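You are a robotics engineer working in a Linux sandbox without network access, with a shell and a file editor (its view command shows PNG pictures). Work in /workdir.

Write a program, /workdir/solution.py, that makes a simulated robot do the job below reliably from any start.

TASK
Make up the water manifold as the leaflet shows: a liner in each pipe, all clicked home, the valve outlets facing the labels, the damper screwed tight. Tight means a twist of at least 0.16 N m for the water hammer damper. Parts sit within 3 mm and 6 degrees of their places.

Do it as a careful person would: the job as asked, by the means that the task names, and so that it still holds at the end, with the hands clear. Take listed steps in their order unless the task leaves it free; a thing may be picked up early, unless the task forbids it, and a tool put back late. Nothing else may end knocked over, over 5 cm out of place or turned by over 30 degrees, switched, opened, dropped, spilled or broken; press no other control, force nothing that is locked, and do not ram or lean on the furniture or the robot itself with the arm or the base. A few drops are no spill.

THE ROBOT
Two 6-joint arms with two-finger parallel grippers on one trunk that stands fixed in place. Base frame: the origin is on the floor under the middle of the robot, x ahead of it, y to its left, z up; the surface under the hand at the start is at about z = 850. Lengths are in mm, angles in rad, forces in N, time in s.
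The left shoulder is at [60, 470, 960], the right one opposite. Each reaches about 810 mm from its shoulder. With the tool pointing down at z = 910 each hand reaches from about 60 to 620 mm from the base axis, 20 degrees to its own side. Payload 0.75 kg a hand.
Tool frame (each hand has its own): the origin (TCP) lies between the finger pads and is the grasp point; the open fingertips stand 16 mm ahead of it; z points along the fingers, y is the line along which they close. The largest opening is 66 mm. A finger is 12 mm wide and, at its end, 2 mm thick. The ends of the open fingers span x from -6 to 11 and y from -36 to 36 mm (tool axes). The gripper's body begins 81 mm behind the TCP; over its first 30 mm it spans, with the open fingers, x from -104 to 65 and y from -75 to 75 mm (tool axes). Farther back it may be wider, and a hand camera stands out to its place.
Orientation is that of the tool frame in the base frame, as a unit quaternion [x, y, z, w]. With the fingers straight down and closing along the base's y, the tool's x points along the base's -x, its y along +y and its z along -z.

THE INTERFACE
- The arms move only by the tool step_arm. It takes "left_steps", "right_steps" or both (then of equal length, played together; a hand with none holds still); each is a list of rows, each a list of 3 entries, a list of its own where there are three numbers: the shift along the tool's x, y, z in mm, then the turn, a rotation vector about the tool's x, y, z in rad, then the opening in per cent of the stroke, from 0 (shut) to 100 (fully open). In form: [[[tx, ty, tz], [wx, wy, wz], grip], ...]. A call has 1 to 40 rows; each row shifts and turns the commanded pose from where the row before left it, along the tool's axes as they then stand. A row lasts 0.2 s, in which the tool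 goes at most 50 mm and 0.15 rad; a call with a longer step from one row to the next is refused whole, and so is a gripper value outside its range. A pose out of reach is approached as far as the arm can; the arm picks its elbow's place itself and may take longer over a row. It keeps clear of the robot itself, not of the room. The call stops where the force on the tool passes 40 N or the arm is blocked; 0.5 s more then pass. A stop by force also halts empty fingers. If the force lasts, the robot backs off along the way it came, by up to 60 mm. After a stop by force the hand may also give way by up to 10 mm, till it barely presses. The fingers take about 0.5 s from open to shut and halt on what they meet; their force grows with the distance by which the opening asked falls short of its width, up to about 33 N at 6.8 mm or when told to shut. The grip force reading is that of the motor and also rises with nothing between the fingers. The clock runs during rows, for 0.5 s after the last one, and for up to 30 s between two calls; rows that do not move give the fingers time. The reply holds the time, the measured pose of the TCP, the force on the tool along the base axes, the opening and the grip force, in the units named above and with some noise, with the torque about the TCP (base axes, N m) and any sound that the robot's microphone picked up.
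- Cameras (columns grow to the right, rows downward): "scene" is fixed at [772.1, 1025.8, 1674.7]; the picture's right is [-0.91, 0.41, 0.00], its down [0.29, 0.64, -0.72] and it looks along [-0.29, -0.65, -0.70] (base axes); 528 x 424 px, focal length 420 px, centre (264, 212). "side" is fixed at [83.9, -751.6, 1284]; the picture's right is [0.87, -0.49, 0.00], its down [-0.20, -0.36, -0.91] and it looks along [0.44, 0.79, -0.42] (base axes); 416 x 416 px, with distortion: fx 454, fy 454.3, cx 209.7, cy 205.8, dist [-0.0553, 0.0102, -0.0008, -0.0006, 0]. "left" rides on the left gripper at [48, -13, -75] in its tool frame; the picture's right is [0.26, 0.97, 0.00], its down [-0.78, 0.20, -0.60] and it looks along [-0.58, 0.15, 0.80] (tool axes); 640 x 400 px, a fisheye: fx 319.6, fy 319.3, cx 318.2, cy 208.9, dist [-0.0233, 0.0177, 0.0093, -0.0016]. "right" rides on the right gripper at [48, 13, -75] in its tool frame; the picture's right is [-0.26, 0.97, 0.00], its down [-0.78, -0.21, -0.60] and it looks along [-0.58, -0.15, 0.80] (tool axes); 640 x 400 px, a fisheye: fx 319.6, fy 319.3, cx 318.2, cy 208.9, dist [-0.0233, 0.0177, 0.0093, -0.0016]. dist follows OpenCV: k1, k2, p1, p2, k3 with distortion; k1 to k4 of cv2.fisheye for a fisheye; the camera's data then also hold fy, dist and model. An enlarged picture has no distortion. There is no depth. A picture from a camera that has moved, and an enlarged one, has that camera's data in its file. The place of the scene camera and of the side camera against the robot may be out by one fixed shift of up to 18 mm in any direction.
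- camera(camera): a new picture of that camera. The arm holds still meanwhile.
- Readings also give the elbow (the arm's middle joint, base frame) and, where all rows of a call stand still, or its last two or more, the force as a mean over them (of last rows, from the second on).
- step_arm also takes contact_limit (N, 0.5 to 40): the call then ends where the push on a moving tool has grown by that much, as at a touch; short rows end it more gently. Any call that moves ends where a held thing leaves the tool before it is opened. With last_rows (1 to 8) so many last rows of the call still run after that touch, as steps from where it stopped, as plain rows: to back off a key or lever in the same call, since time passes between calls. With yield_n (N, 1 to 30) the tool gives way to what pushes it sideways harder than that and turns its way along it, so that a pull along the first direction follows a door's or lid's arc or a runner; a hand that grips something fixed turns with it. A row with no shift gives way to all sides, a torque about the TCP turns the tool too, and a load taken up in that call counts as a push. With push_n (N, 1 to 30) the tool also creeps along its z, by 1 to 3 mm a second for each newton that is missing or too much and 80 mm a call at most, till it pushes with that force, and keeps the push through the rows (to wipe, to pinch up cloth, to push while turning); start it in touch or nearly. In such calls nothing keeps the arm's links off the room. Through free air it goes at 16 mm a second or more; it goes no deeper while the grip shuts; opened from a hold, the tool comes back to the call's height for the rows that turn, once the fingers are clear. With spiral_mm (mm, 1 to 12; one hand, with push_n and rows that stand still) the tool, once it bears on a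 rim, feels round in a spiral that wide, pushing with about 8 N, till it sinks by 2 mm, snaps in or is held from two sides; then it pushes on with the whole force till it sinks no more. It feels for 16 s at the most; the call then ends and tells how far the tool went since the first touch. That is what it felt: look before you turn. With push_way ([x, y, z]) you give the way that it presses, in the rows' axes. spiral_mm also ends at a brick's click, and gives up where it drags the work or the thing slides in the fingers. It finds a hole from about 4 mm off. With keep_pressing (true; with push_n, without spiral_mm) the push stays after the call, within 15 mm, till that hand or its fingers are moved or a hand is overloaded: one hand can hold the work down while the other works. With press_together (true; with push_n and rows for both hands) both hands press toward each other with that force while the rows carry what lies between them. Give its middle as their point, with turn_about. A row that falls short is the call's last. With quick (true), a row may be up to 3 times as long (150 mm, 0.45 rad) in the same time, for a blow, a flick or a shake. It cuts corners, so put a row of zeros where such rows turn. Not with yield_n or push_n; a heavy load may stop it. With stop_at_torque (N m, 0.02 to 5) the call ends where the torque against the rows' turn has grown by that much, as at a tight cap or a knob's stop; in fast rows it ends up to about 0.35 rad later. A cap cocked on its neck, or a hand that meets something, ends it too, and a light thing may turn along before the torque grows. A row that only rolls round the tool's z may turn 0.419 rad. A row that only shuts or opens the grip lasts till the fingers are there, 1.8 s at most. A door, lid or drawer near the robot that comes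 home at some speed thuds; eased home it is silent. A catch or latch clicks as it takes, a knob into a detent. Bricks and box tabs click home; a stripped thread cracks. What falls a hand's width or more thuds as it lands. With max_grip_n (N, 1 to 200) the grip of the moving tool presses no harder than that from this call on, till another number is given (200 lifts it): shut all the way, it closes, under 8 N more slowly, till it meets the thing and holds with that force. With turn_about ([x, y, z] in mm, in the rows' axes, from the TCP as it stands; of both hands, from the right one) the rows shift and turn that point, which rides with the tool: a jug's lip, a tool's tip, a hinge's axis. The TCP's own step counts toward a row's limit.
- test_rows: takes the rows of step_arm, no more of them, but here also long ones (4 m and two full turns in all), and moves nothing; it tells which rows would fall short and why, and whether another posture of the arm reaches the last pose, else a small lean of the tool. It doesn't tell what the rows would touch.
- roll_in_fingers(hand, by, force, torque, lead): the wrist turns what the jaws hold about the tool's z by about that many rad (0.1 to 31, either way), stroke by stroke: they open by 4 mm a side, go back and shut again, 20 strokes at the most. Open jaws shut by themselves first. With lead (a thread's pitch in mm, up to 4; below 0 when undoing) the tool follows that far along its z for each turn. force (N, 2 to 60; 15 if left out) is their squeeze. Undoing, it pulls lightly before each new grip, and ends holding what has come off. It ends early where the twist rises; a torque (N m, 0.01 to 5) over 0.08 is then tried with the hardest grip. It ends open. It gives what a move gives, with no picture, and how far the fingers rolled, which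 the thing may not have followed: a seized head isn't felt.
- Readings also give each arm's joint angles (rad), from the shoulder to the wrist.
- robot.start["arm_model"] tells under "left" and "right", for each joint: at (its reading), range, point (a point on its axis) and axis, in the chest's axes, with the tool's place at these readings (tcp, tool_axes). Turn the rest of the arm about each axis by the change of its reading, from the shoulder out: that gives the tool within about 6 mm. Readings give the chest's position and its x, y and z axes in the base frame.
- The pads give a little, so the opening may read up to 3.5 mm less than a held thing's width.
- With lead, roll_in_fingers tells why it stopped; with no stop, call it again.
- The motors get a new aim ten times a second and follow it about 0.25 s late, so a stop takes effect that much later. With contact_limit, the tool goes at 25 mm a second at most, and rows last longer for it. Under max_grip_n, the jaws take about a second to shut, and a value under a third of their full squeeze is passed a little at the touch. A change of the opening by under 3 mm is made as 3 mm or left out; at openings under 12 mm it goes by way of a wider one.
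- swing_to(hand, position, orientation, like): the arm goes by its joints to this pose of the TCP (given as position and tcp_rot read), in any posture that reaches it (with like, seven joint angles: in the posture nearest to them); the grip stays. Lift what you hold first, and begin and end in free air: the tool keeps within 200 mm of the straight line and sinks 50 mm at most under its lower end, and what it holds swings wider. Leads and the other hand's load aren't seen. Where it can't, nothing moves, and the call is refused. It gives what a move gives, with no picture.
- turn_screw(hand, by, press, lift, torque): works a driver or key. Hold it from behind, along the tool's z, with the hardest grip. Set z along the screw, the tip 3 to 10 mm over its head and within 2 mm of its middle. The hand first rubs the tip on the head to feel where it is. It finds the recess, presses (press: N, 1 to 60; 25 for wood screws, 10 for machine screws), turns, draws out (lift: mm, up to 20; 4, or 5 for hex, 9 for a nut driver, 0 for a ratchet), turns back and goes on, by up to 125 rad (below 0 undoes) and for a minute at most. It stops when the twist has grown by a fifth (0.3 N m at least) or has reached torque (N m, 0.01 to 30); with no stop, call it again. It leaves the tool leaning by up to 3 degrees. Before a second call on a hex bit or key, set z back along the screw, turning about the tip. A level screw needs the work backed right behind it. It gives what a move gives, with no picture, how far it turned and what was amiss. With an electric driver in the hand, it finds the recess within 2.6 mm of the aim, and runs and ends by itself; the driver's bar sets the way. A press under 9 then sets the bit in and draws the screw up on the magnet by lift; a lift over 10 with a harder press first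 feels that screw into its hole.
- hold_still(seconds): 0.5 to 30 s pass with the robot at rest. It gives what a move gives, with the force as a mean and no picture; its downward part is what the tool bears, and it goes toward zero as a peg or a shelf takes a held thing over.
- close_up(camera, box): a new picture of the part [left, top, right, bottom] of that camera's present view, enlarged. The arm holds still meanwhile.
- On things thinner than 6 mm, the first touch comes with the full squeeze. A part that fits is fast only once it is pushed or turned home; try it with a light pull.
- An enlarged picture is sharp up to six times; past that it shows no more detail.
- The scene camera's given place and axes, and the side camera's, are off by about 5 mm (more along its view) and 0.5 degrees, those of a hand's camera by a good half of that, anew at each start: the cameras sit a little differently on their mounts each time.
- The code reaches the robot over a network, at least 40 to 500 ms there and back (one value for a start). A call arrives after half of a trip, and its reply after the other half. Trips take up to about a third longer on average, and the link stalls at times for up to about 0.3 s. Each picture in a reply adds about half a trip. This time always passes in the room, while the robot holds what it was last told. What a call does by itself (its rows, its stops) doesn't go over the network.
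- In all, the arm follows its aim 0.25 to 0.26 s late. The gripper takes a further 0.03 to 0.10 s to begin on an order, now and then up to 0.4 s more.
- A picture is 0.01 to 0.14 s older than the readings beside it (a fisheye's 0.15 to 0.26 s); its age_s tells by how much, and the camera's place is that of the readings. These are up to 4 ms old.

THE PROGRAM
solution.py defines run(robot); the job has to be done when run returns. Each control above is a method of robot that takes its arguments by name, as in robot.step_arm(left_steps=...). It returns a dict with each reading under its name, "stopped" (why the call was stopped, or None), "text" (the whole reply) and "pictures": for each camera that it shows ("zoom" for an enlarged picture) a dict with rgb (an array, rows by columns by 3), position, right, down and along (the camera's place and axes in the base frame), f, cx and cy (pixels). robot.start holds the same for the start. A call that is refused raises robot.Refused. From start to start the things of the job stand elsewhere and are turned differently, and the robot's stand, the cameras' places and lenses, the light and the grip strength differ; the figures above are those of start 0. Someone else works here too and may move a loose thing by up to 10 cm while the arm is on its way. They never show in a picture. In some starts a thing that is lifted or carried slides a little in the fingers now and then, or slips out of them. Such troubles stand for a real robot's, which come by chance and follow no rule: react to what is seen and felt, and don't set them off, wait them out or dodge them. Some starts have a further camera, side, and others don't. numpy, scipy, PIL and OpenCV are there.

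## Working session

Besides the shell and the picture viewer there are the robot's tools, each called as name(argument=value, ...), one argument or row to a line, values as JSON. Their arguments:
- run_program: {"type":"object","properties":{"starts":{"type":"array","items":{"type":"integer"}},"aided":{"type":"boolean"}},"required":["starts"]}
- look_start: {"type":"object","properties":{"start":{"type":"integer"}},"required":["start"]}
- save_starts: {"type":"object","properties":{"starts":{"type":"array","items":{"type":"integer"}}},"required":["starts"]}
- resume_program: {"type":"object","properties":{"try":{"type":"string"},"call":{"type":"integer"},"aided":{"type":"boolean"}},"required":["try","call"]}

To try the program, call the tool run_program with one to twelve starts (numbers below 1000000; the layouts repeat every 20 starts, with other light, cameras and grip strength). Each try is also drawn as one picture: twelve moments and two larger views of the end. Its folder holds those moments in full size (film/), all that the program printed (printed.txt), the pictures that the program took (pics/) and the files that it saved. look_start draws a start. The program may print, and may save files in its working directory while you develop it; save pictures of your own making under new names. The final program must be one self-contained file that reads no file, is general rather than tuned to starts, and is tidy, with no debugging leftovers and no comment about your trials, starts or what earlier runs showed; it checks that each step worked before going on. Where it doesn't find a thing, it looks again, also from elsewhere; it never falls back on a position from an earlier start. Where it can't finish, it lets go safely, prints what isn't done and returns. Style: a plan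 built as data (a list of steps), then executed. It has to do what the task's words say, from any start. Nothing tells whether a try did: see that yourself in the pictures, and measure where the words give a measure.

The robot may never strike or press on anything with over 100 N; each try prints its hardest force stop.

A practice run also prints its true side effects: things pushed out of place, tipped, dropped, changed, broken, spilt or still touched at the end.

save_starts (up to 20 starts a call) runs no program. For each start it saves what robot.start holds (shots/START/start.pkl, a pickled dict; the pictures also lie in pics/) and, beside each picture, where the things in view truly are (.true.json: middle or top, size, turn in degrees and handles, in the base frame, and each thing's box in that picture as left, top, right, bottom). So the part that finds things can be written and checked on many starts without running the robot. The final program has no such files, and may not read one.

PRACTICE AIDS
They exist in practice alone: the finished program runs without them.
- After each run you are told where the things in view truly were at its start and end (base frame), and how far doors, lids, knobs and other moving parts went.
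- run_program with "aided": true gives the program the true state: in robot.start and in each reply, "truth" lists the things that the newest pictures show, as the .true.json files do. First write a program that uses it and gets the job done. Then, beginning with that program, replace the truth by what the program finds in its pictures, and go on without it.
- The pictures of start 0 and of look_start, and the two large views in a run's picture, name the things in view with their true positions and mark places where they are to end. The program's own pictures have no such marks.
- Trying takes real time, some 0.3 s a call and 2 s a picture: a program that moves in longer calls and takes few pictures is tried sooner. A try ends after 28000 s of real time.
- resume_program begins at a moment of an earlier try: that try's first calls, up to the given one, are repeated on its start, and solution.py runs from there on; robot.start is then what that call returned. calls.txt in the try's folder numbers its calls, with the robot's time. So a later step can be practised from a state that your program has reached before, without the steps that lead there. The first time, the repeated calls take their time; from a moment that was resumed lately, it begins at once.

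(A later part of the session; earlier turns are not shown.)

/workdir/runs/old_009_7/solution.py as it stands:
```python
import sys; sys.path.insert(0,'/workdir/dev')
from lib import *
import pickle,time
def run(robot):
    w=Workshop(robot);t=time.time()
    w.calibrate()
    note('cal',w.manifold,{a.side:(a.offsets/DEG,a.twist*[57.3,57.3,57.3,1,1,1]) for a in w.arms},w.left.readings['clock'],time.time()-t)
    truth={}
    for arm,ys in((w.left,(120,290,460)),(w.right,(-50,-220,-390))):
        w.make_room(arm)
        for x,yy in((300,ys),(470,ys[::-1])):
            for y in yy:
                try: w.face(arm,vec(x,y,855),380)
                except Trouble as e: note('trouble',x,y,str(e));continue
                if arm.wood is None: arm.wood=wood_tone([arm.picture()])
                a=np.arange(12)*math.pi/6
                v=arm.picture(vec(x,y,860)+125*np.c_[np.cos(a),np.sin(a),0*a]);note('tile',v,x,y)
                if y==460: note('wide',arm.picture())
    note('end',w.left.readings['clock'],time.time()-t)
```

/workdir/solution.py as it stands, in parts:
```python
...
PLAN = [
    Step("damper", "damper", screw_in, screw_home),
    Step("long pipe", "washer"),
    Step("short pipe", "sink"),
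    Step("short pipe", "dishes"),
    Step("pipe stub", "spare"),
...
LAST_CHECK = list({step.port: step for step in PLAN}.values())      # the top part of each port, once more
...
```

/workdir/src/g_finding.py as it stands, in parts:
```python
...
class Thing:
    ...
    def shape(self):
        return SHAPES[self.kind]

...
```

run_program(
  starts=[50,51,52,53,54,55,56,57,58,59],
)

```text
start 50: the program ran to its end; ended at 1621 s after 1153 calls; force stops 0; side effects: none; picture: runs/034_start50/film.png
truly, at the start (base frame, mm): brass manifold middle [335.0, 130.0, 887.0], turned -90.0 degrees; pipe liner middle [226.0, 396.0, 863.0], turned 10.0 degrees; pipe liner middle [427.0, 244.0, 863.0], turned 26.0 degrees; pipe liner middle [435.0, 32.0, 863.0], turned -63.0 degrees; pipe liner middle [232.0, 300.0, 863.0], turned -156.0 degrees; short pipe middle [344.0, 406.0, 898.0], turned -90.0 degrees; appliance valve middle [418.0, -345.0, 862.0], turned -67.0 degrees; blue handwheel middle [372.0, -91.0, 861.0], turned 1.0 degrees; long pipe middle [388.0, 407.0, 920.0], turned -90.0 degrees; appliance valve middle [346.0, -216.0, 862.0], turned 93.0 degrees; green handwheel middle [339.0, -357.0, 861.0], turned 93.0 degrees; short pipe middle [300.0, 406.0, 898.0], turned -90.0 degrees; appliance valve middle [258.0, -87.0, 862.0], turned 74.0 degrees; yellow handwheel middle [419.0, -35.0, 861.0], turned -173.0 degrees; pipe stub middle [249.0, 247.0, 857.0], turned 176.0 degrees; stop end middle [386.0, -151.0, 862.0], turned 141.0 degrees
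truly, at the end (base frame, mm): brass manifold middle [330.0, 132.0, 887.0], turned -92.0 degrees; pipe liner middle [336.0, 72.0, 949.0], turned -43.0 degrees; pipe liner middle [342.0, 252.0, 975.0], turned 79.0 degrees; pipe liner middle [338.0, 131.0, 975.0], turned -106.0 degrees; pipe liner middle [339.0, 192.0, 1019.0], turned -99.0 degrees; short pipe middle [338.0, 132.0, 945.0], turned -176.0 degrees; appliance valve middle [331.0, 192.0, 1041.0], turned -92.0 degrees; blue handwheel middle [342.0, 252.0, 1030.0], turned -29.0 degrees; long pipe middle [340.0, 192.0, 967.0], turned 16.0 degrees; appliance valve middle [329.0, 132.0, 997.0], turned -92.0 degrees; green handwheel middle [339.0, 192.0, 1074.0], turned 18.0 degrees; short pipe middle [342.0, 252.0, 945.0], turned 121.0 degrees; appliance valve middle [333.0, 252.0, 997.0], turned -92.0 degrees; yellow handwheel middle [338.0, 132.0, 1030.0], turned 51.0 degrees; pipe stub middle [336.0, 72.0, 932.0], turned -165.0 degrees; stop end middle [336.0, 72.0, 957.0], turned -165.0 degrees
all steps are done

start 51: the program ran to its end; ended at 2237 s after 1358 calls; force stops 0; side effects: none; picture: runs/034_start51/film.png
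truly, at the start (base frame, mm): brass manifold middle [335.0, 80.0, 887.0], turned -90.0 degrees; pipe liner middle [348.0, 264.0, 856.0], turned 0.0 degrees; pipe liner middle [451.0, 210.0, 863.0], turned -12.0 degrees; pipe liner middle [253.0, 149.0, 863.0], turned -174.0 degrees; pipe liner middle [421.0, 91.0, 863.0], turned 19.0 degrees; short pipe middle [344.0, 358.0, 898.0], turned -86.0 degrees; appliance valve middle [420.0, 154.0, 862.0], turned -106.0 degrees; blue handwheel middle [283.0, -184.0, 861.0], turned -92.0 degrees; long pipe middle [388.0, 362.0, 920.0], turned -86.0 degrees; appliance valve middle [419.0, 23.0, 862.0], turned 4.0 degrees; green handwheel middle [240.0, -241.0, 861.0], turned -106.0 degrees; short pipe middle [300.0, 355.0, 898.0], turned -86.0 degrees; appliance valve middle [355.0, -258.0, 862.0], turned -128.0 degrees; yellow handwheel middle [411.0, -362.0, 861.0], turned -6.0 degrees; pipe stub middle [410.0, 229.0, 857.0], turned 81.0 degrees; stop end middle [361.0, -145.0, 862.0], turned 173.0 degrees
truly, at the end (base frame, mm): brass manifold middle [335.0, 80.0, 887.0], turned -90.0 degrees; pipe liner middle [343.0, 20.0, 949.0], turned 177.0 degrees; pipe liner middle [343.0, 200.0, 975.0], turned -43.0 degrees; pipe liner middle [343.0, 140.0, 1019.0], turned -28.0 degrees; pipe liner middle [343.0, 81.0, 975.0], turned 9.0 degrees; short pipe middle [343.0, 80.0, 945.0], turned -98.0 degrees; appliance valve middle [334.0, 140.0, 1041.0], turned -90.0 degrees; blue handwheel middle [343.0, 200.0, 1030.0], turned 146.0 degrees; long pipe middle [343.0, 140.0, 967.0], turned -83.0 degrees; appliance valve middle [335.0, 80.0, 997.0], turned -90.0 degrees; green handwheel middle [342.0, 140.0, 1074.0], turned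 -151.0 degrees; short pipe middle [343.0, 200.0, 945.0], turned 51.0 degrees; appliance valve middle [335.0, 200.0, 997.0], turned -90.0 degrees; yellow handwheel middle [343.0, 80.0, 1030.0], turned -67.0 degrees; pipe stub middle [343.0, 20.0, 932.0], turned -59.0 degrees; stop end middle [343.0, 20.0, 957.0], turned 30.0 degrees
valve on the dishes port: the valve is not where it was seen
all steps are done

start 52: the program ran to its end; ended at 1985 s after 1319 calls; force stops 0; side effects: none; picture: runs/034_start52/film.png
truly, at the start (base frame, mm): brass manifold middle [385.0, 130.0, 887.0], turned -90.0 degrees; pipe liner middle [285.0, 407.0, 863.0], turned 172.0 degrees; pipe liner middle [376.0, 350.0, 869.0], turned -91.0 degrees; pipe liner middle [294.0, 17.0, 863.0], turned 147.0 degrees; pipe liner middle [312.0, 215.0, 863.0], turned 108.0 degrees; short pipe middle [421.0, 406.0, 898.0], turned -91.0 degrees; appliance valve middle [472.0, -17.0, 862.0], turned 2.0 degrees; blue handwheel middle [477.0, 125.0, 861.0], turned 170.0 degrees; long pipe middle [465.0, 405.0, 920.0], turned -91.0 degrees; appliance valve middle [469.0, 55.0, 862.0], turned -126.0 degrees; green handwheel middle [307.0, -73.0, 861.0], turned -16.0 degrees; short pipe middle [377.0, 406.0, 898.0], turned -91.0 degrees; appliance valve middle [403.0, -382.0, 862.0], turned -171.0 degrees; yellow handwheel middle [483.0, 223.0, 861.0], turned 121.0 degrees; pipe stub middle [308.0, 295.0, 857.0], turned 15.0 degrees; stop end middle [468.0, -142.0, 862.0], turned -107.0 degrees
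truly, at the end (base frame, mm): brass manifold middle [367.0, 148.0, 887.0], turned -95.0 degrees; pipe liner middle [386.0, 266.0, 975.0], turned -145.0 degrees; pipe liner middle [381.0, 207.0, 1019.0], turned 2.0 degrees; pipe liner middle [375.0, 148.0, 975.0], turned 165.0 degrees; pipe liner middle [370.0, 88.0, 949.0], turned -12.0 degrees; short pipe middle [375.0, 147.0, 945.0], turned -46.0 degrees; appliance valve middle [367.0, 148.0, 997.0], turned -96.0 degrees; blue handwheel middle [386.0, 267.0, 1030.0], turned 80.0 degrees; long pipe middle [381.0, 207.0, 967.0], turned -68.0 degrees; appliance valve middle [373.0, 207.0, 1042.0], turned -95.0 degrees; green handwheel middle [382.0, 206.0, 1074.0], turned 99.0 degrees; short pipe middle [386.0, 267.0, 945.0], turned -156.0 degrees; appliance valve middle [378.0, 267.0, 997.0], turned -95.0 degrees; yellow handwheel middle [375.0, 147.0, 1030.0], turned 60.0 degrees; pipe stub middle [370.0, 87.0, 932.0], turned -67.0 degrees; stop end middle [370.0, 87.0, 957.0], turned -165.0 degrees
damper on the damper port: the damper met the rim
damper on the damper port: the jaws did not get the damper
damper on the damper port: the damper is not in its place
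yellow wheel on the dishes port: the yellow wheel met the rim
yellow wheel on the dishes port: the yellow wheel was not yet home
green wheel on the washer port: the green wheel is not where it was seen
all steps are done

start 53: the program ran to its end; ended at 2450 s after 1579 calls; force stops 0; side effects: none; picture: runs/034_start53/film.png
truly, at the start (base frame, mm): brass manifold middle [335.0, 80.0, 887.0], turned -90.0 degrees; pipe liner middle [415.0, 212.0, 863.0], turned 121.0 degrees; pipe liner middle [421.0, 178.0, 863.0], turned 94.0 degrees; pipe liner middle [437.0, 145.0, 863.0], turned 87.0 degrees; pipe liner middle [255.0, -1.0, 863.0], turned 106.0 degrees; short pipe middle [333.0, 353.0, 898.0], turned -86.0 degrees; appliance valve middle [250.0, 75.0, 862.0], turned 97.0 degrees; blue handwheel middle [363.0, -214.0, 861.0], turned 1.0 degrees; long pipe middle [377.0, 356.0, 920.0], turned -86.0 degrees; appliance valve middle [258.0, -471.0, 862.0], turned -158.0 degrees; green handwheel middle [353.0, -161.0, 861.0], turned -7.0 degrees; short pipe middle [289.0, 350.0, 898.0], turned -86.0 degrees; appliance valve middle [272.0, -200.0, 862.0], turned -104.0 degrees; yellow handwheel middle [415.0, -143.0, 861.0], turned -39.0 degrees; pipe stub middle [249.0, 195.0, 857.0], turned -30.0 degrees; stop end middle [354.0, -284.0, 862.0], turned -85.0 degrees
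truly, at the end (base frame, mm): brass manifold middle [335.0, 80.0, 887.0], turned -90.0 degrees; pipe liner middle [344.0, 20.0, 949.0], turned 166.0 degrees; pipe liner middle [344.0, 140.0, 1019.0], turned 67.0 degrees; pipe liner middle [343.0, 200.0, 975.0], turned 67.0 degrees; pipe liner middle [343.0, 80.0, 975.0], turned -148.0 degrees; short pipe middle [343.0, 80.0, 945.0], turned -171.0 degrees; appliance valve middle [335.0, 200.0, 997.0], turned -90.0 degrees; blue handwheel middle [343.0, 200.0, 1030.0], turned -135.0 degrees; long pipe middle [343.0, 140.0, 967.0], turned 6.0 degrees; appliance valve middle [335.0, 140.0, 1041.0], turned -90.0 degrees; green handwheel middle [343.0, 140.0, 1073.0], turned -22.0 degrees; short pipe middle [343.0, 200.0, 945.0], turned -69.0 degrees; appliance valve middle [335.0, 80.0, 997.0], turned -90.0 degrees; yellow handwheel middle [343.0, 80.0, 1030.0], turned -143.0 degrees; pipe stub middle [343.0, 20.0, 932.0], turned -165.0 degrees; stop end middle [343.0, 20.0, 957.0], turned -16.0 degrees
liner on the washer port: the liner is not where it was seen
stop end on the spare port: the stop end met the rim
all steps are done

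start 54: the program ran to its end; ended at 1490 s after 1159 calls; force stops 0; side effects: none; picture: runs/034_start54/film.png
truly, at the start (base frame, mm): brass manifold middle [378.0, 182.0, 887.0], turned -88.0 degrees; pipe liner middle [287.0, 227.0, 863.0], turned -118.0 degrees; pipe liner middle [446.0, 384.0, 863.0], turned -5.0 degrees; pipe liner middle [450.0, 415.0, 863.0], turned 86.0 degrees; pipe liner middle [393.0, 399.0, 869.0], turned -89.0 degrees; short pipe middle [347.0, 454.0, 898.0], turned -89.0 degrees; appliance valve middle [278.0, 111.0, 862.0], turned 91.0 degrees; blue handwheel middle [342.0, -175.0, 861.0], turned 89.0 degrees; long pipe middle [391.0, 455.0, 920.0], turned -89.0 degrees; appliance valve middle [365.0, -43.0, 862.0], turned 82.0 degrees; green handwheel middle [274.0, -326.0, 861.0], turned -98.0 degrees; short pipe middle [303.0, 453.0, 898.0], turned -89.0 degrees; appliance valve middle [423.0, -142.0, 862.0], turned 1.0 degrees; yellow handwheel middle [363.0, -306.0, 861.0], turned -13.0 degrees; pipe stub middle [259.0, 452.0, 885.0], turned -89.0 degrees; stop end middle [249.0, -130.0, 862.0], turned 51.0 degrees
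truly, at the end (base frame, mm): brass manifold middle [377.0, 182.0, 887.0], turned -90.0 degrees; pipe liner middle [385.0, 242.0, 1019.0], turned -7.0 degrees; pipe liner middle [385.0, 183.0, 975.0], turned -21.0 degrees; pipe liner middle [385.0, 303.0, 975.0], turned 116.0 degrees; pipe liner middle [386.0, 122.0, 949.0], turned -88.0 degrees; short pipe middle [385.0, 182.0, 945.0], turned -173.0 degrees; appliance valve middle [377.0, 243.0, 1041.0], turned -90.0 degrees; blue handwheel middle [385.0, 303.0, 1030.0], turned 90.0 degrees; long pipe middle [385.0, 242.0, 967.0], turned 138.0 degrees; appliance valve middle [376.0, 303.0, 997.0], turned -90.0 degrees; green handwheel middle [386.0, 242.0, 1074.0], turned -9.0 degrees; short pipe middle [385.0, 302.0, 945.0], turned 122.0 degrees; appliance valve middle [377.0, 182.0, 997.0], turned -90.0 degrees; yellow handwheel middle [385.0, 182.0, 1030.0], turned 76.0 degrees; pipe stub middle [386.0, 122.0, 932.0], turned -54.0 degrees; stop end middle [386.0, 122.0, 957.0], turned -151.0 degrees
all steps are done

start 55: the program ran to its end; ended at 1554 s after 1171 calls; force stops 0; side effects: none; picture: runs/034_start55/film.png
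truly, at the start (base frame, mm): brass manifold middle [335.0, 280.0, 887.0], turned -90.0 degrees; pipe liner middle [235.0, 395.0, 863.0], turned 151.0 degrees; pipe liner middle [234.0, 443.0, 863.0], turned 43.0 degrees; pipe liner middle [427.0, 321.0, 863.0], turned 107.0 degrees; pipe liner middle [499.0, 305.0, 863.0], turned 1.0 degrees; short pipe middle [348.0, 561.0, 898.0], turned -90.0 degrees; appliance valve middle [257.0, -19.0, 862.0], turned 162.0 degrees; blue handwheel middle [244.0, 195.0, 861.0], turned 90.0 degrees; long pipe middle [392.0, 561.0, 920.0], turned -90.0 degrees; appliance valve middle [244.0, 74.0, 862.0], turned -173.0 degrees; green handwheel middle [421.0, 193.0, 861.0], turned 180.0 degrees; short pipe middle [304.0, 561.0, 898.0], turned -90.0 degrees; appliance valve middle [344.0, 44.0, 862.0], turned -167.0 degrees; yellow handwheel middle [361.0, -168.0, 861.0], turned 158.0 degrees; pipe stub middle [431.0, 403.0, 857.0], turned 107.0 degrees; stop end middle [325.0, -82.0, 862.0], turned 143.0 degrees
truly, at the end (base frame, mm): brass manifold middle [332.0, 281.0, 887.0], turned -91.0 degrees; pipe liner middle [341.0, 341.0, 1019.0], turned -130.0 degrees; pipe liner middle [342.0, 401.0, 975.0], turned -26.0 degrees; pipe liner middle [340.0, 281.0, 975.0], turned 79.0 degrees; pipe liner middle [338.0, 221.0, 949.0], turned -108.0 degrees; short pipe middle [342.0, 401.0, 945.0], turned 128.0 degrees; appliance valve middle [333.0, 341.0, 1041.0], turned -91.0 degrees; blue handwheel middle [342.0, 400.0, 1030.0], turned -15.0 degrees; long pipe middle [341.0, 341.0, 967.0], turned 112.0 degrees; appliance valve middle [334.0, 401.0, 997.0], turned -92.0 degrees; green handwheel middle [341.0, 341.0, 1074.0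], turned -166.0 degrees; short pipe middle [340.0, 281.0, 945.0], turned 113.0 degrees; appliance valve middle [331.0, 281.0, 997.0], turned -91.0 degrees; yellow handwheel middle [340.0, 281.0, 1030.0], turned -172.0 degrees; pipe stub middle [338.0, 221.0, 932.0], turned -6.0 degrees; stop end middle [338.0, 221.0, 957.0], turned -165.0 degrees
damper on the damper port: the right hand was stopped on its way
pipe stub on the spare port: the jaws did not get the pipe stub
pipe stub on the spare port: the pipe stub is not where it was seen
all steps are done

start 56: the program ran to its end; ended at 1526 s after 1210 calls; force stops 0; side effects: none; picture: runs/034_start56/film.png
truly, at the start (base frame, mm): brass manifold middle [385.0, 230.0, 887.0], turned -90.0 degrees; pipe liner middle [303.0, 309.0, 863.0], turned 8.0 degrees; pipe liner middle [541.0, 267.0, 863.0], turned -3.0 degrees; pipe liner middle [500.0, 407.0, 863.0], turned -36.0 degrees; pipe liner middle [466.0, 303.0, 863.0], turned 104.0 degrees; short pipe middle [402.0, 503.0, 898.0], turned -90.0 degrees; appliance valve middle [366.0, 13.0, 862.0], turned -161.0 degrees; blue handwheel middle [335.0, -80.0, 861.0], turned 86.0 degrees; long pipe middle [446.0, 503.0, 920.0], turned -90.0 degrees; appliance valve middle [456.0, 5.0, 862.0], turned 147.0 degrees; green handwheel middle [449.0, -315.0, 861.0], turned 154.0 degrees; short pipe middle [358.0, 503.0, 898.0], turned -90.0 degrees; appliance valve middle [427.0, -205.0, 862.0], turned 35.0 degrees; yellow handwheel middle [341.0, -275.0, 861.0], turned 170.0 degrees; pipe stub middle [314.0, 503.0, 885.0], turned -90.0 degrees; stop end middle [293.0, 52.0, 862.0], turned -73.0 degrees
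truly, at the end (base frame, mm): brass manifold middle [383.0, 230.0, 887.0], turned -90.0 degrees; pipe liner middle [391.0, 230.0, 975.0], turned 128.0 degrees; pipe liner middle [392.0, 290.0, 1019.0], turned 103.0 degrees; pipe liner middle [391.0, 351.0, 975.0], turned -80.0 degrees; pipe liner middle [391.0, 170.0, 949.0], turned 73.0 degrees; short pipe middle [391.0, 230.0, 945.0], turned -96.0 degrees; appliance valve middle [383.0, 230.0, 997.0], turned -89.0 degrees; blue handwheel middle [391.0, 351.0, 1030.0], turned 55.0 degrees; long pipe middle [391.0, 290.0, 967.0], turned -89.0 degrees; appliance valve middle [383.0, 291.0, 1041.0], turned -91.0 degrees; green handwheel middle [390.0, 291.0, 1074.0], turned -130.0 degrees; short pipe middle [391.0, 350.0, 945.0], turned 113.0 degrees; appliance valve middle [383.0, 351.0, 997.0], turned -91.0 degrees; yellow handwheel middle [391.0, 231.0, 1030.0], turned -130.0 degrees; pipe stub middle [391.0, 170.0, 932.0], turned 93.0 degrees; stop end middle [391.0, 170.0, 957.0], turned 15.0 degrees
all steps are done

start 57: the program ran to its end; ended at 1810 s after 1255 calls; force stops 0; side effects: none; picture: runs/034_start57/film.png
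truly, at the start (base frame, mm): brass manifold middle [385.0, 130.0, 887.0], turned -90.0 degrees; pipe liner middle [280.0, 339.0, 863.0], turned -80.0 degrees; pipe liner middle [625.0, 321.0, 863.0], turned -59.0 degrees; pipe liner middle [501.0, 170.0, 863.0], turned 40.0 degrees; pipe liner middle [470.0, 212.0, 863.0], turned -80.0 degrees; short pipe middle [419.0, 391.0, 898.0], turned -91.0 degrees; appliance valve middle [300.0, 193.0, 862.0], turned 83.0 degrees; blue handwheel middle [335.0, -425.0, 861.0], turned -165.0 degrees; long pipe middle [463.0, 390.0, 920.0], turned -91.0 degrees; appliance valve middle [442.0, -180.0, 862.0], turned 113.0 degrees; green handwheel middle [334.0, -219.0, 861.0], turned -96.0 degrees; short pipe middle [375.0, 392.0, 898.0], turned -91.0 degrees; appliance valve middle [333.0, -144.0, 862.0], turned 4.0 degrees; yellow handwheel middle [418.0, -105.0, 861.0], turned -110.0 degrees; pipe stub middle [485.0, 76.0, 857.0], turned 98.0 degrees; stop end middle [396.0, -263.0, 862.0], turned -102.0 degrees
truly, at the end (base frame, mm): brass manifold middle [362.0, 148.0, 887.0], turned -95.0 degrees; pipe liner middle [370.0, 147.0, 975.0], turned -139.0 degrees; pipe liner middle [364.0, 87.0, 949.0], turned -74.0 degrees; pipe liner middle [375.0, 207.0, 1019.0], turned 97.0 degrees; pipe liner middle [380.0, 267.0, 975.0], turned 0.0 degrees; short pipe middle [380.0, 267.0, 945.0], turned -36.0 degrees; appliance valve middle [366.0, 208.0, 1041.0], turned -95.0 degrees; blue handwheel middle [380.0, 267.0, 1030.0], turned -157.0 degrees; long pipe middle [375.0, 207.0, 967.0], turned -71.0 degrees; appliance valve middle [361.0, 148.0, 997.0], turned -95.0 degrees; green handwheel middle [373.0, 206.0, 1074.0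], turned -37.0 degrees; short pipe middle [369.0, 147.0, 945.0], turned -26.0 degrees; appliance valve middle [372.0, 268.0, 997.0], turned -95.0 degrees; yellow handwheel middle [369.0, 147.0, 1030.0], turned -125.0 degrees; pipe stub middle [364.0, 88.0, 932.0], turned -107.0 degrees; stop end middle [364.0, 88.0, 957.0], turned -166.0 degrees
all steps are done

start 58: the program ran to its end; ended at 1596 s after 1184 calls; force stops 0; side effects: none; picture: runs/034_start58/film.png
truly, at the start (base frame, mm): brass manifold middle [335.0, 80.0, 887.0], turned -90.0 degrees; pipe liner middle [441.0, 282.0, 863.0], turned -148.0 degrees; pipe liner middle [444.0, 322.0, 863.0], turned 136.0 degrees; pipe liner middle [436.0, 127.0, 863.0], turned -82.0 degrees; short pipe middle [340.0, 343.0, 898.0], turned -93.0 degrees; appliance valve middle [400.0, -129.0, 862.0], turned -79.0 degrees; blue handwheel middle [421.0, 19.0, 861.0], turned -166.0 degrees; long pipe middle [384.0, 341.0, 920.0], turned -93.0 degrees; appliance valve middle [254.0, -238.0, 862.0], turned 25.0 degrees; green handwheel middle [304.0, -460.0, 861.0], turned 59.0 degrees; short pipe middle [296.0, 345.0, 898.0], turned -93.0 degrees; appliance valve middle [301.0, -148.0, 862.0], turned -129.0 degrees; yellow handwheel middle [354.0, -256.0, 861.0], turned 157.0 degrees; pipe stub middle [249.0, 233.0, 857.0], turned -18.0 degrees; stop end middle [430.0, -273.0, 862.0], turned 84.0 degrees; water hammer damper middle [389.0, -441.0, 866.0], turned 71.0 degrees
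truly, at the end (base frame, mm): brass manifold middle [334.0, 79.0, 887.0], turned -90.0 degrees; pipe liner middle [342.0, 138.0, 1019.0], turned -82.0 degrees; pipe liner middle [342.0, 19.0, 949.0], turned 58.0 degrees; pipe liner middle [342.0, 79.0, 975.0], turned 106.0 degrees; pipe liner middle [343.0, 198.0, 975.0], turned -107.0 degrees; short pipe middle [342.0, 79.0, 945.0], turned 19.0 degrees; appliance valve middle [334.0, 139.0, 1041.0], turned -90.0 degrees; blue handwheel middle [342.0, 198.0, 1030.0], turned -170.0 degrees; long pipe middle [342.0, 139.0, 967.0], turned -5.0 degrees; appliance valve middle [334.0, 79.0, 997.0], turned -90.0 degrees; green handwheel middle [341.0, 139.0, 1074.0], turned 56.0 degrees; short pipe middle [343.0, 199.0, 945.0], turned -6.0 degrees; appliance valve middle [334.0, 199.0, 997.0], turned -91.0 degrees; yellow handwheel middle [342.0, 79.0, 1030.0], turned 45.0 degrees; pipe stub middle [342.0, 19.0, 932.0], turned 65.0 degrees; stop end middle [342.0, 19.0, 957.0], turned 78.0 degrees
stop end on the spare port: the stop end is not where it was seen
all steps are done

start 59: the program ran to its end; ended at 1620 s after 1260 calls; force stops 0; side effects: none; picture: runs/034_start59/film.png
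truly, at the start (base frame, mm): brass manifold middle [385.0, 180.0, 887.0], turned -90.0 degrees; pipe liner middle [312.0, 107.0, 863.0], turned 82.0 degrees; pipe liner middle [482.0, 280.0, 863.0], turned 125.0 degrees; pipe liner middle [384.0, 396.0, 869.0], turned -95.0 degrees; pipe liner middle [480.0, 72.0, 863.0], turned -153.0 degrees; short pipe middle [389.0, 451.0, 898.0], turned -95.0 degrees; appliance valve middle [406.0, -42.0, 862.0], turned -102.0 degrees; blue handwheel middle [305.0, -61.0, 861.0], turned -123.0 degrees; long pipe middle [432.0, 448.0, 920.0], turned -95.0 degrees; appliance valve middle [465.0, 227.0, 862.0], turned 89.0 degrees; green handwheel middle [477.0, 23.0, 861.0], turned 5.0 degrees; short pipe middle [345.0, 455.0, 898.0], turned -95.0 degrees; appliance valve middle [452.0, -51.0, 862.0], turned 115.0 degrees; yellow handwheel middle [321.0, -132.0, 861.0], turned 44.0 degrees; pipe stub middle [297.0, 265.0, 857.0], turned 173.0 degrees; stop end middle [410.0, -139.0, 862.0], turned 10.0 degrees
truly, at the end (base frame, mm): brass manifold middle [387.0, 181.0, 887.0], turned -92.0 degrees; pipe liner middle [397.0, 240.0, 1019.0], turned -122.0 degrees; pipe liner middle [399.0, 300.0, 975.0], turned 104.0 degrees; pipe liner middle [395.0, 180.0, 975.0], turned 85.0 degrees; pipe liner middle [393.0, 120.0, 949.0], turned 177.0 degrees; short pipe middle [395.0, 180.0, 945.0], turned -172.0 degrees; appliance valve middle [390.0, 301.0, 997.0], turned -92.0 degrees; blue handwheel middle [399.0, 300.0, 1030.0], turned -124.0 degrees; long pipe middle [397.0, 240.0, 967.0], turned 112.0 degrees; appliance valve middle [386.0, 180.0, 997.0], turned -93.0 degrees; green handwheel middle [397.0, 240.0, 1074.0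], turned 65.0 degrees; short pipe middle [399.0, 300.0, 945.0], turned -158.0 degrees; appliance valve middle [389.0, 241.0, 1041.0], turned -93.0 degrees; yellow handwheel middle [394.0, 179.0, 1030.0], turned 148.0 degrees; pipe stub middle [393.0, 120.0, 932.0], turned -6.0 degrees; stop end middle [393.0, 120.0, 957.0], turned -150.0 degrees
valve on the sink port: a finger met something beside the valve
valve on the dishes port: the valve is not where it was seen
all steps are done
```

```bash
cd /workdir; cat > dev/lastpics.py <<'EOF'
"""lastpics.py PREFIX k: the k-th last enlarged picture of each run"""
import sys,glob,cv2,numpy as np
ims=[]
for d in sorted(glob.glob('runs/'+sys.argv[1]+'*')):
    p=sorted(glob.glob(d+'/pics/*zoom*.png'),key=lambda s:int(s.split('/')[-1].split('_')[0]))[-int(sys.argv[2])]
    im=cv2.imread(p);s=300/max(im.shape[:2]);im=cv2.resize(im,None,fx=s,fy=s,interpolation=cv2.INTER_AREA)
    im=np.pad(im,((0,300-im.shape[0]),(0,300-im.shape[1]),(0,0)));cv2.putText(im,d.split('_')[-1],(3,16),0,0.6,(0,255,255),2);ims.append(im)
ims+=[ims[0]*0]*(-len(ims)%5)
cv2.imwrite('v/m.png',np.vstack([np.hstack(ims[i:i+5]) for i in range(0,len(ims),5)]))
EOF
ls runs/034_start52/pics | tail -4; python3 dev/lastpics.py 034 9
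```

```text
982_zoom.json
982_zoom.png
997_zoom.json
997_zoom.png
```

View /workdir/v/m.png

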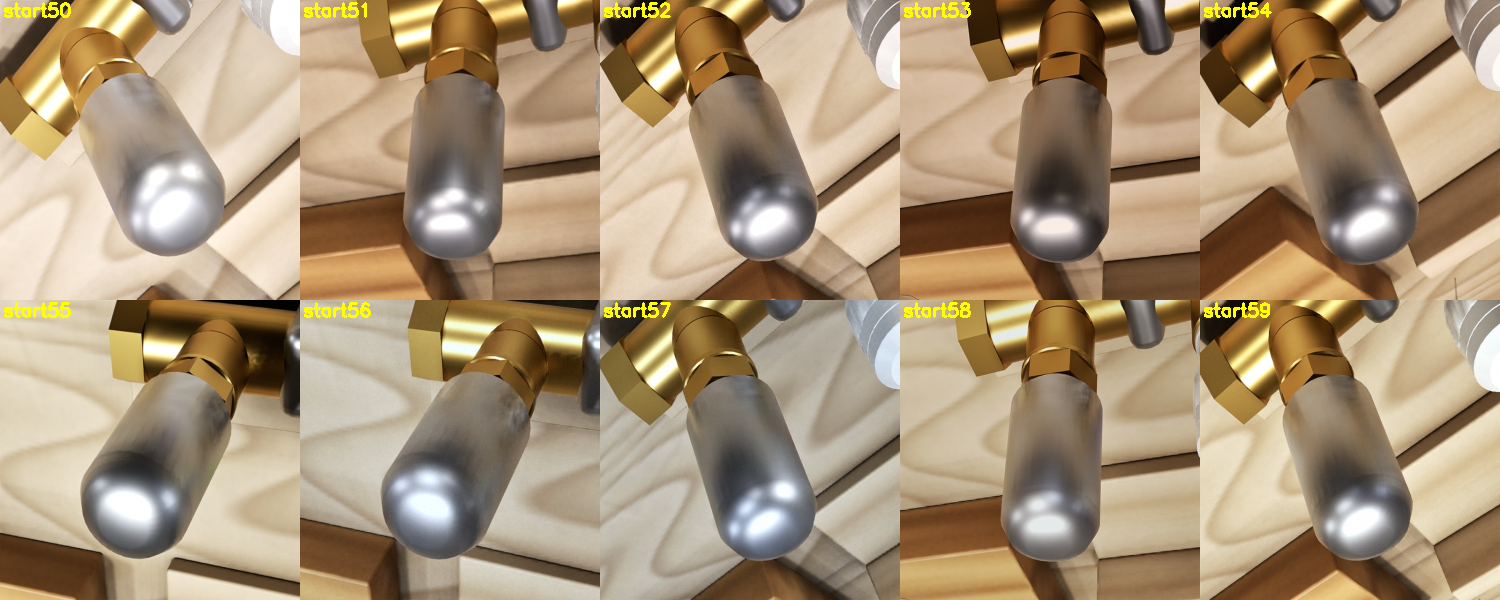

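```bash
cd /workdir; cat > dev/pics.py <<'EOF'
"""pics.py RUN from to [size]: the program's pictures between two calls"""
import sys,glob,cv2,numpy as np
d='runs/'+sys.argv[1];a,b=int(sys.argv[2]),int(sys.argv[3]);S=int(sys.argv[4]) if len(sys.argv)>4 else 250;ims=[]
num=lambda s:int(s.split('/')[-1].split('_')[0])
for p in sorted(glob.glob(d+'/pics/*.png'),key=num):
    if a<=num(p)<=b:
        im=cv2.imread(p);s=S/max(im.shape[:2]);im=cv2.resize(im,None,fx=s,fy=s,interpolation=cv2.INTER_AREA)
        im=np.pad(im,((0,S-im.shape[0]),(0,S-im.shape[1]),(0,0)));cv2.putText(im,str(num(p)),(3,16),0,0.6,(0,255,255),2);ims.append(im)
C=1500//S;ims+=[ims[0]*0]*(-len(ims)%C)
cv2.imwrite('v/m.png',np.vstack([np.hstack(ims[i:i+C]) for i in range(0,len(ims),C)]));print(len(ims))
EOF
python3 dev/pics.py 034_start52 125 330; cat runs/034_start52/printed.txt
```

```text
30
damper on the damper port: the damper met the rim
damper on the damper port: the jaws did not get the damper
damper on the damper port: the damper is not in its place
yellow wheel on the dishes port: the yellow wheel met the rim
yellow wheel on the dishes port: the yellow wheel was not yet home
green wheel on the washer port: the green wheel is not where it was seen
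all steps are done
```

View /workdir/v/m.png

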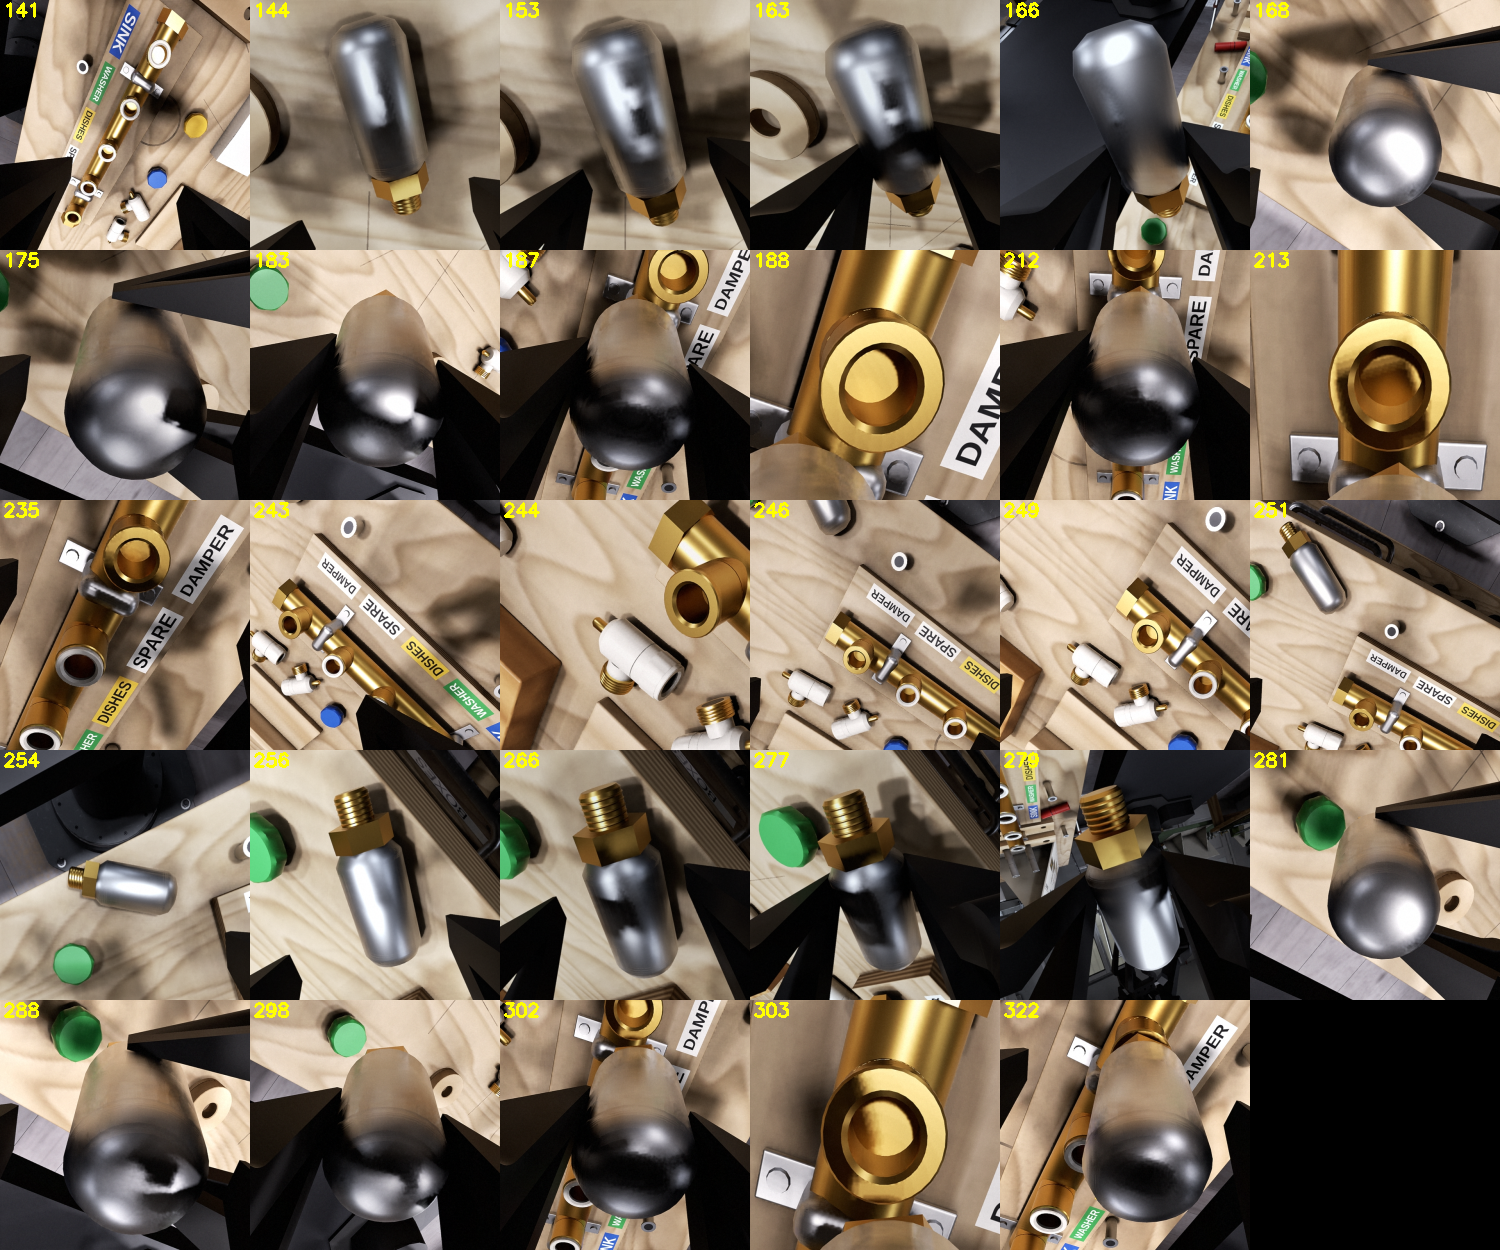

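```bash
cd /workdir; cat > dev/sol_first.py <<'EOF'
import sys; sys.path.insert(0,'/workdir/dev')
import lib
def run(robot):
    del lib.PLAN[1:]; del lib.LAST_CHECK[:]
    wanted=lib.Counter
    full=lib.Counter({'damper':1,'long pipe':1,'short pipe':2,'pipe stub':1,'liner':4,'stop end':1,'valve':3,'blue wheel':1,'yellow wheel':1,'green wheel':1})
    lib.Counter=lambda _:full
    lib.run(robot)
EOF
cp dev/sol_first.py solution.py; for r in runs/033_* ; do echo "== $r"; awk '/STEP long pipe/{exit} / target /{f=1} f' $r/notes.txt | grep "target\|regrip\|lower" | awk '/target/{print; n=0} /lower/{l[n++]=$0} /regrip/{if(n){print l[n-3];print l[n-2];print l[n-1]; print}; n=0}' | cut -c1-150; done
```

```text
== runs/033_start40
63 target view fit 0.76/102  [ 0.03  0.05 -0.   -0.67 -0.39  0.82]
69 lower [ 1.72 -1.71  1.11] [2.8, -4.5, 2.9] [0.12 0.2  0.17]
70 lower [ 1.03 -1.02 -1.47] [3.6, -6.5, 1.3] [0.29 0.36 0.08]
71 lower [-0.12  0.3  -5.25] [6.3, -9.6, 6.9] [0.53 0.6  0.14]
77 regrip view fit 0.95/110 damper [-1.38  0.1  -2.19] [-1.38  0.1   5.81]
== runs/033_start41
67 target view fit 0.75/102  [ 0.05  0.07  0.    0.41 -1.06  1.25]
75 lower [ 0.03  0.15 -1.13] [5.4, -8.4, 2.5] [ 0.26  0.34 -0.01]
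76 lower [-0.3   0.66 -3.32] [6.0, -8.2, 1.8] [0.41 0.35 0.01]
77 lower [-0.57  0.37 -6.94] [3.5, -5.2, 0.8] [0.42 0.34 0.02]
83 regrip view fit 0.95/105 damper [ 0.01 -0.86 -1.5 ] [ 0.01 -0.86  6.5 ]
== runs/033_start42
70 target view fit 0.83/103  [ 0.03  0.   -0.   -0.64  0.09  0.71]
85 lower [ 0.95 -1.8   0.68] [0.0, 0.2, 1.0] [-0.18 -0.45  0.29]
86 lower [ 0.57 -1.18 -1.73] [2.3, -1.6, 2.6] [-0.1  -0.36  0.27]
87 lower [ 0.01  0.01 -4.44] [4.5, -5.0, 3.7] [-0.03 -0.11  0.26]
93 regrip view fit 0.94/113 damper [-1.25  0.52 -2.41] [-1.25  0.52  5.59]
== runs/033_start43
63 target view fit 0.79/103  [ 0.07  0.06 -0.   -0.38 -0.65  1.67]
74 lower [ 0.12 -0.23  1.19] [4.1, -3.3, 1.1] [-0.26  0.05  0.43]
75 lower [ 0.18  0.17 -2.52] [5.6, -5.4, 2.0] [-0.25  0.06  0.39]
76 lower [ 0.57 -0.1  -4.24] [5.2, -4.5, 2.0] [-0.25  0.06  0.38]
82 regrip view fit 0.93/109 damper [-0.61 -0.38 -1.11] [-0.61 -0.38  6.89]
== runs/033_start44
74 target view fit 0.73/102  [ 0.03  0.05  0.   -0.99 -1.33  0.76]
87 lower [ 0.2   0.93 -2.77] [9.7, -12.2, 3.1] [0.01 0.2  0.56]
88 lower [ 0.5   0.83 -3.58] [9.3, -9.9, 1.9] [0.09 0.11 0.56]
89 lower [-0.31  0.19 -6.97] [11.2, -12.2, 5.4] [0.1  0.11 0.5 ]
95 regrip view fit 0.92/110 damper [-5.79 -1.24 -2.49] [-5.79 -1.24  5.51]
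== runs/033_start45
65 target view fit 0.76/99  [ 0.02  0.04  0.    0.33 -0.75  0.69]
75 lower [-0.13 -0.57  2.02] [6.2, -8.5, 2.1] [-0.04  0.6   0.04]
76 lower [ 0.58 -0.96  0.4 ] [5.1, -8.2, 2.6] [-0.2   0.6   0.05]
77 lower [-0.81  0.6  -6.05] [7.1, -11.6, -0.4] [ 0.29  1.08 -0.01]
83 regrip view fit 0.92/112 damper [-0.29 -0.51 -1.93] [-0.29 -0.51  6.07]
== runs/033_start46
63 target view fit 0.79/103  [ 0.04  0.08  0.   -0.25  0.11  1.16]
73 lower [-0.6  -1.68 -0.6 ] [3.9, -4.6, 0.5] [ 0.25  0.03 -0.21]
74 lower [-0.41 -0.39 -3.67] [4.7, -5.6, -0.5] [ 0.34  0.11 -0.25]
75 lower [-0.22  0.03 -5.3 ] [4.9, -5.5, 0.9] [ 0.42  0.19 -0.1 ]
81 regrip view fit 0.96/104 damper [-0.68  0.32 -1.41] [-0.68  0.32  6.59]
== runs/033_start47
60 target view fit 0.72/95  [ 0.02  0.07  0.   -0.15 -0.29  0.79]
69 lower [ 0.56 -0.14  0.16] [9.7, -15.6, 3.3] [0.24 0.21 0.15]
70 lower [ 0.76 -0.54 -1.84] [9.5, -16.7, 2.6] [0.24 0.21 0.16]
71 lower [-0.3   0.47 -6.03] [10.7, -17.9, 2.4] [0.34 0.45 0.29]
77 regrip view fit 0.96/107 damper [-3.16  0.09 -2.51] [-3.16  0.09  5.49]
== runs/033_start48
77 target view fit 0.81/102  [ 0.01  0.07 -0.    0.95  1.05  1.43]
89 lower [ 0.03  0.36 -1.36] [2.5, 5.9, 2.1] [-0.25  0.09  0.13]
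90 lower [ 0.26  0.82 -3.34] [3.5, 5.8, 3.2] [-0.24 -0.03  0.13]
91 lower [ 0.33  0.31 -5.06] [2.8, 5.1, 2.4] [-0.25  0.09  0.24]
97 regrip view fit 0.95/114 damper [ 1.07  0.86 -1.05] [1.07 0.86 6.95]
== runs/033_start49
97 target view fit 0.75/102  [ 0.02  0.05  0.   -0.15  0.51  1.03]
105 lower [-0.43  0.11 -1.63] [9.9, -16.3, 2.2] [-0.22 -0.17  0.22]
106 lower [-0.77  0.21 -2.74] [8.7, -14.3, 1.8] [-0.14 -0.25  0.19]
107 lower [-0.14 -0.16 -4.23] [9.4, -15.1, 2.3] [-0.31 -0.25  0.26]
113 regrip view fit 0.97/104 damper [-7.29  1.14 -1.14] [-7.29  1.14  6.86]
```

run_program(
  starts=[52],
  aided=true,
)

```text
start 52: the program ran to its end; ended at 519 s after 307 calls; force stops 0; side effects: none; picture: runs/035_start52/film.png
truly, at the start (base frame, mm): brass manifold middle [385.0, 130.0, 887.0], turned -90.0 degrees; pipe liner middle [285.0, 407.0, 863.0], turned 172.0 degrees; pipe liner middle [376.0, 350.0, 869.0], turned -91.0 degrees; pipe liner middle [294.0, 17.0, 863.0], turned 147.0 degrees; pipe liner middle [312.0, 215.0, 863.0], turned 108.0 degrees; short pipe middle [421.0, 406.0, 898.0], turned -91.0 degrees; appliance valve middle [472.0, -17.0, 862.0], turned 2.0 degrees; blue handwheel middle [477.0, 125.0, 861.0], turned 170.0 degrees; long pipe middle [465.0, 405.0, 920.0], turned -91.0 degrees; appliance valve middle [469.0, 55.0, 862.0], turned -126.0 degrees; green handwheel middle [307.0, -73.0, 861.0], turned -16.0 degrees; short pipe middle [377.0, 406.0, 898.0], turned -91.0 degrees; appliance valve middle [403.0, -382.0, 862.0], turned -171.0 degrees; yellow handwheel middle [483.0, 223.0, 861.0], turned 121.0 degrees; pipe stub middle [308.0, 295.0, 857.0], turned 15.0 degrees; stop end middle [468.0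, -142.0, 862.0], turned -107.0 degrees
truly, at the end (base frame, mm): brass manifold middle [359.0, 152.0, 887.0], turned -98.0 degrees; pipe liner middle [285.0, 407.0, 863.0], turned 172.0 degrees; pipe liner middle [376.0, 350.0, 869.0], turned -91.0 degrees; pipe liner middle [286.0, 18.0, 863.0], turned 146.0 degrees; pipe liner middle [312.0, 215.0, 863.0], turned 108.0 degrees; short pipe middle [421.0, 406.0, 898.0], turned -91.0 degrees; appliance valve middle [472.0, -17.0, 862.0], turned 2.0 degrees; blue handwheel middle [477.0, 125.0, 861.0], turned 170.0 degrees; long pipe middle [465.0, 405.0, 920.0], turned -91.0 degrees; appliance valve middle [469.0, 55.0, 862.0], turned -126.0 degrees; green handwheel middle [307.0, -73.0, 861.0], turned -16.0 degrees; short pipe middle [377.0, 406.0, 898.0], turned -91.0 degrees; appliance valve middle [403.0, -382.0, 862.0], turned -171.0 degrees; yellow handwheel middle [483.0, 223.0, 861.0], turned 121.0 degrees; pipe stub middle [304.0, 297.0, 857.0], turned 113.0 degrees; stop end middle [468.0, -142.0, 862.0], turned -107.0 degrees
damper on the damper port: the right hand was stopped on its way
damper on the damper port: the damper has slipped out
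all steps are done
```

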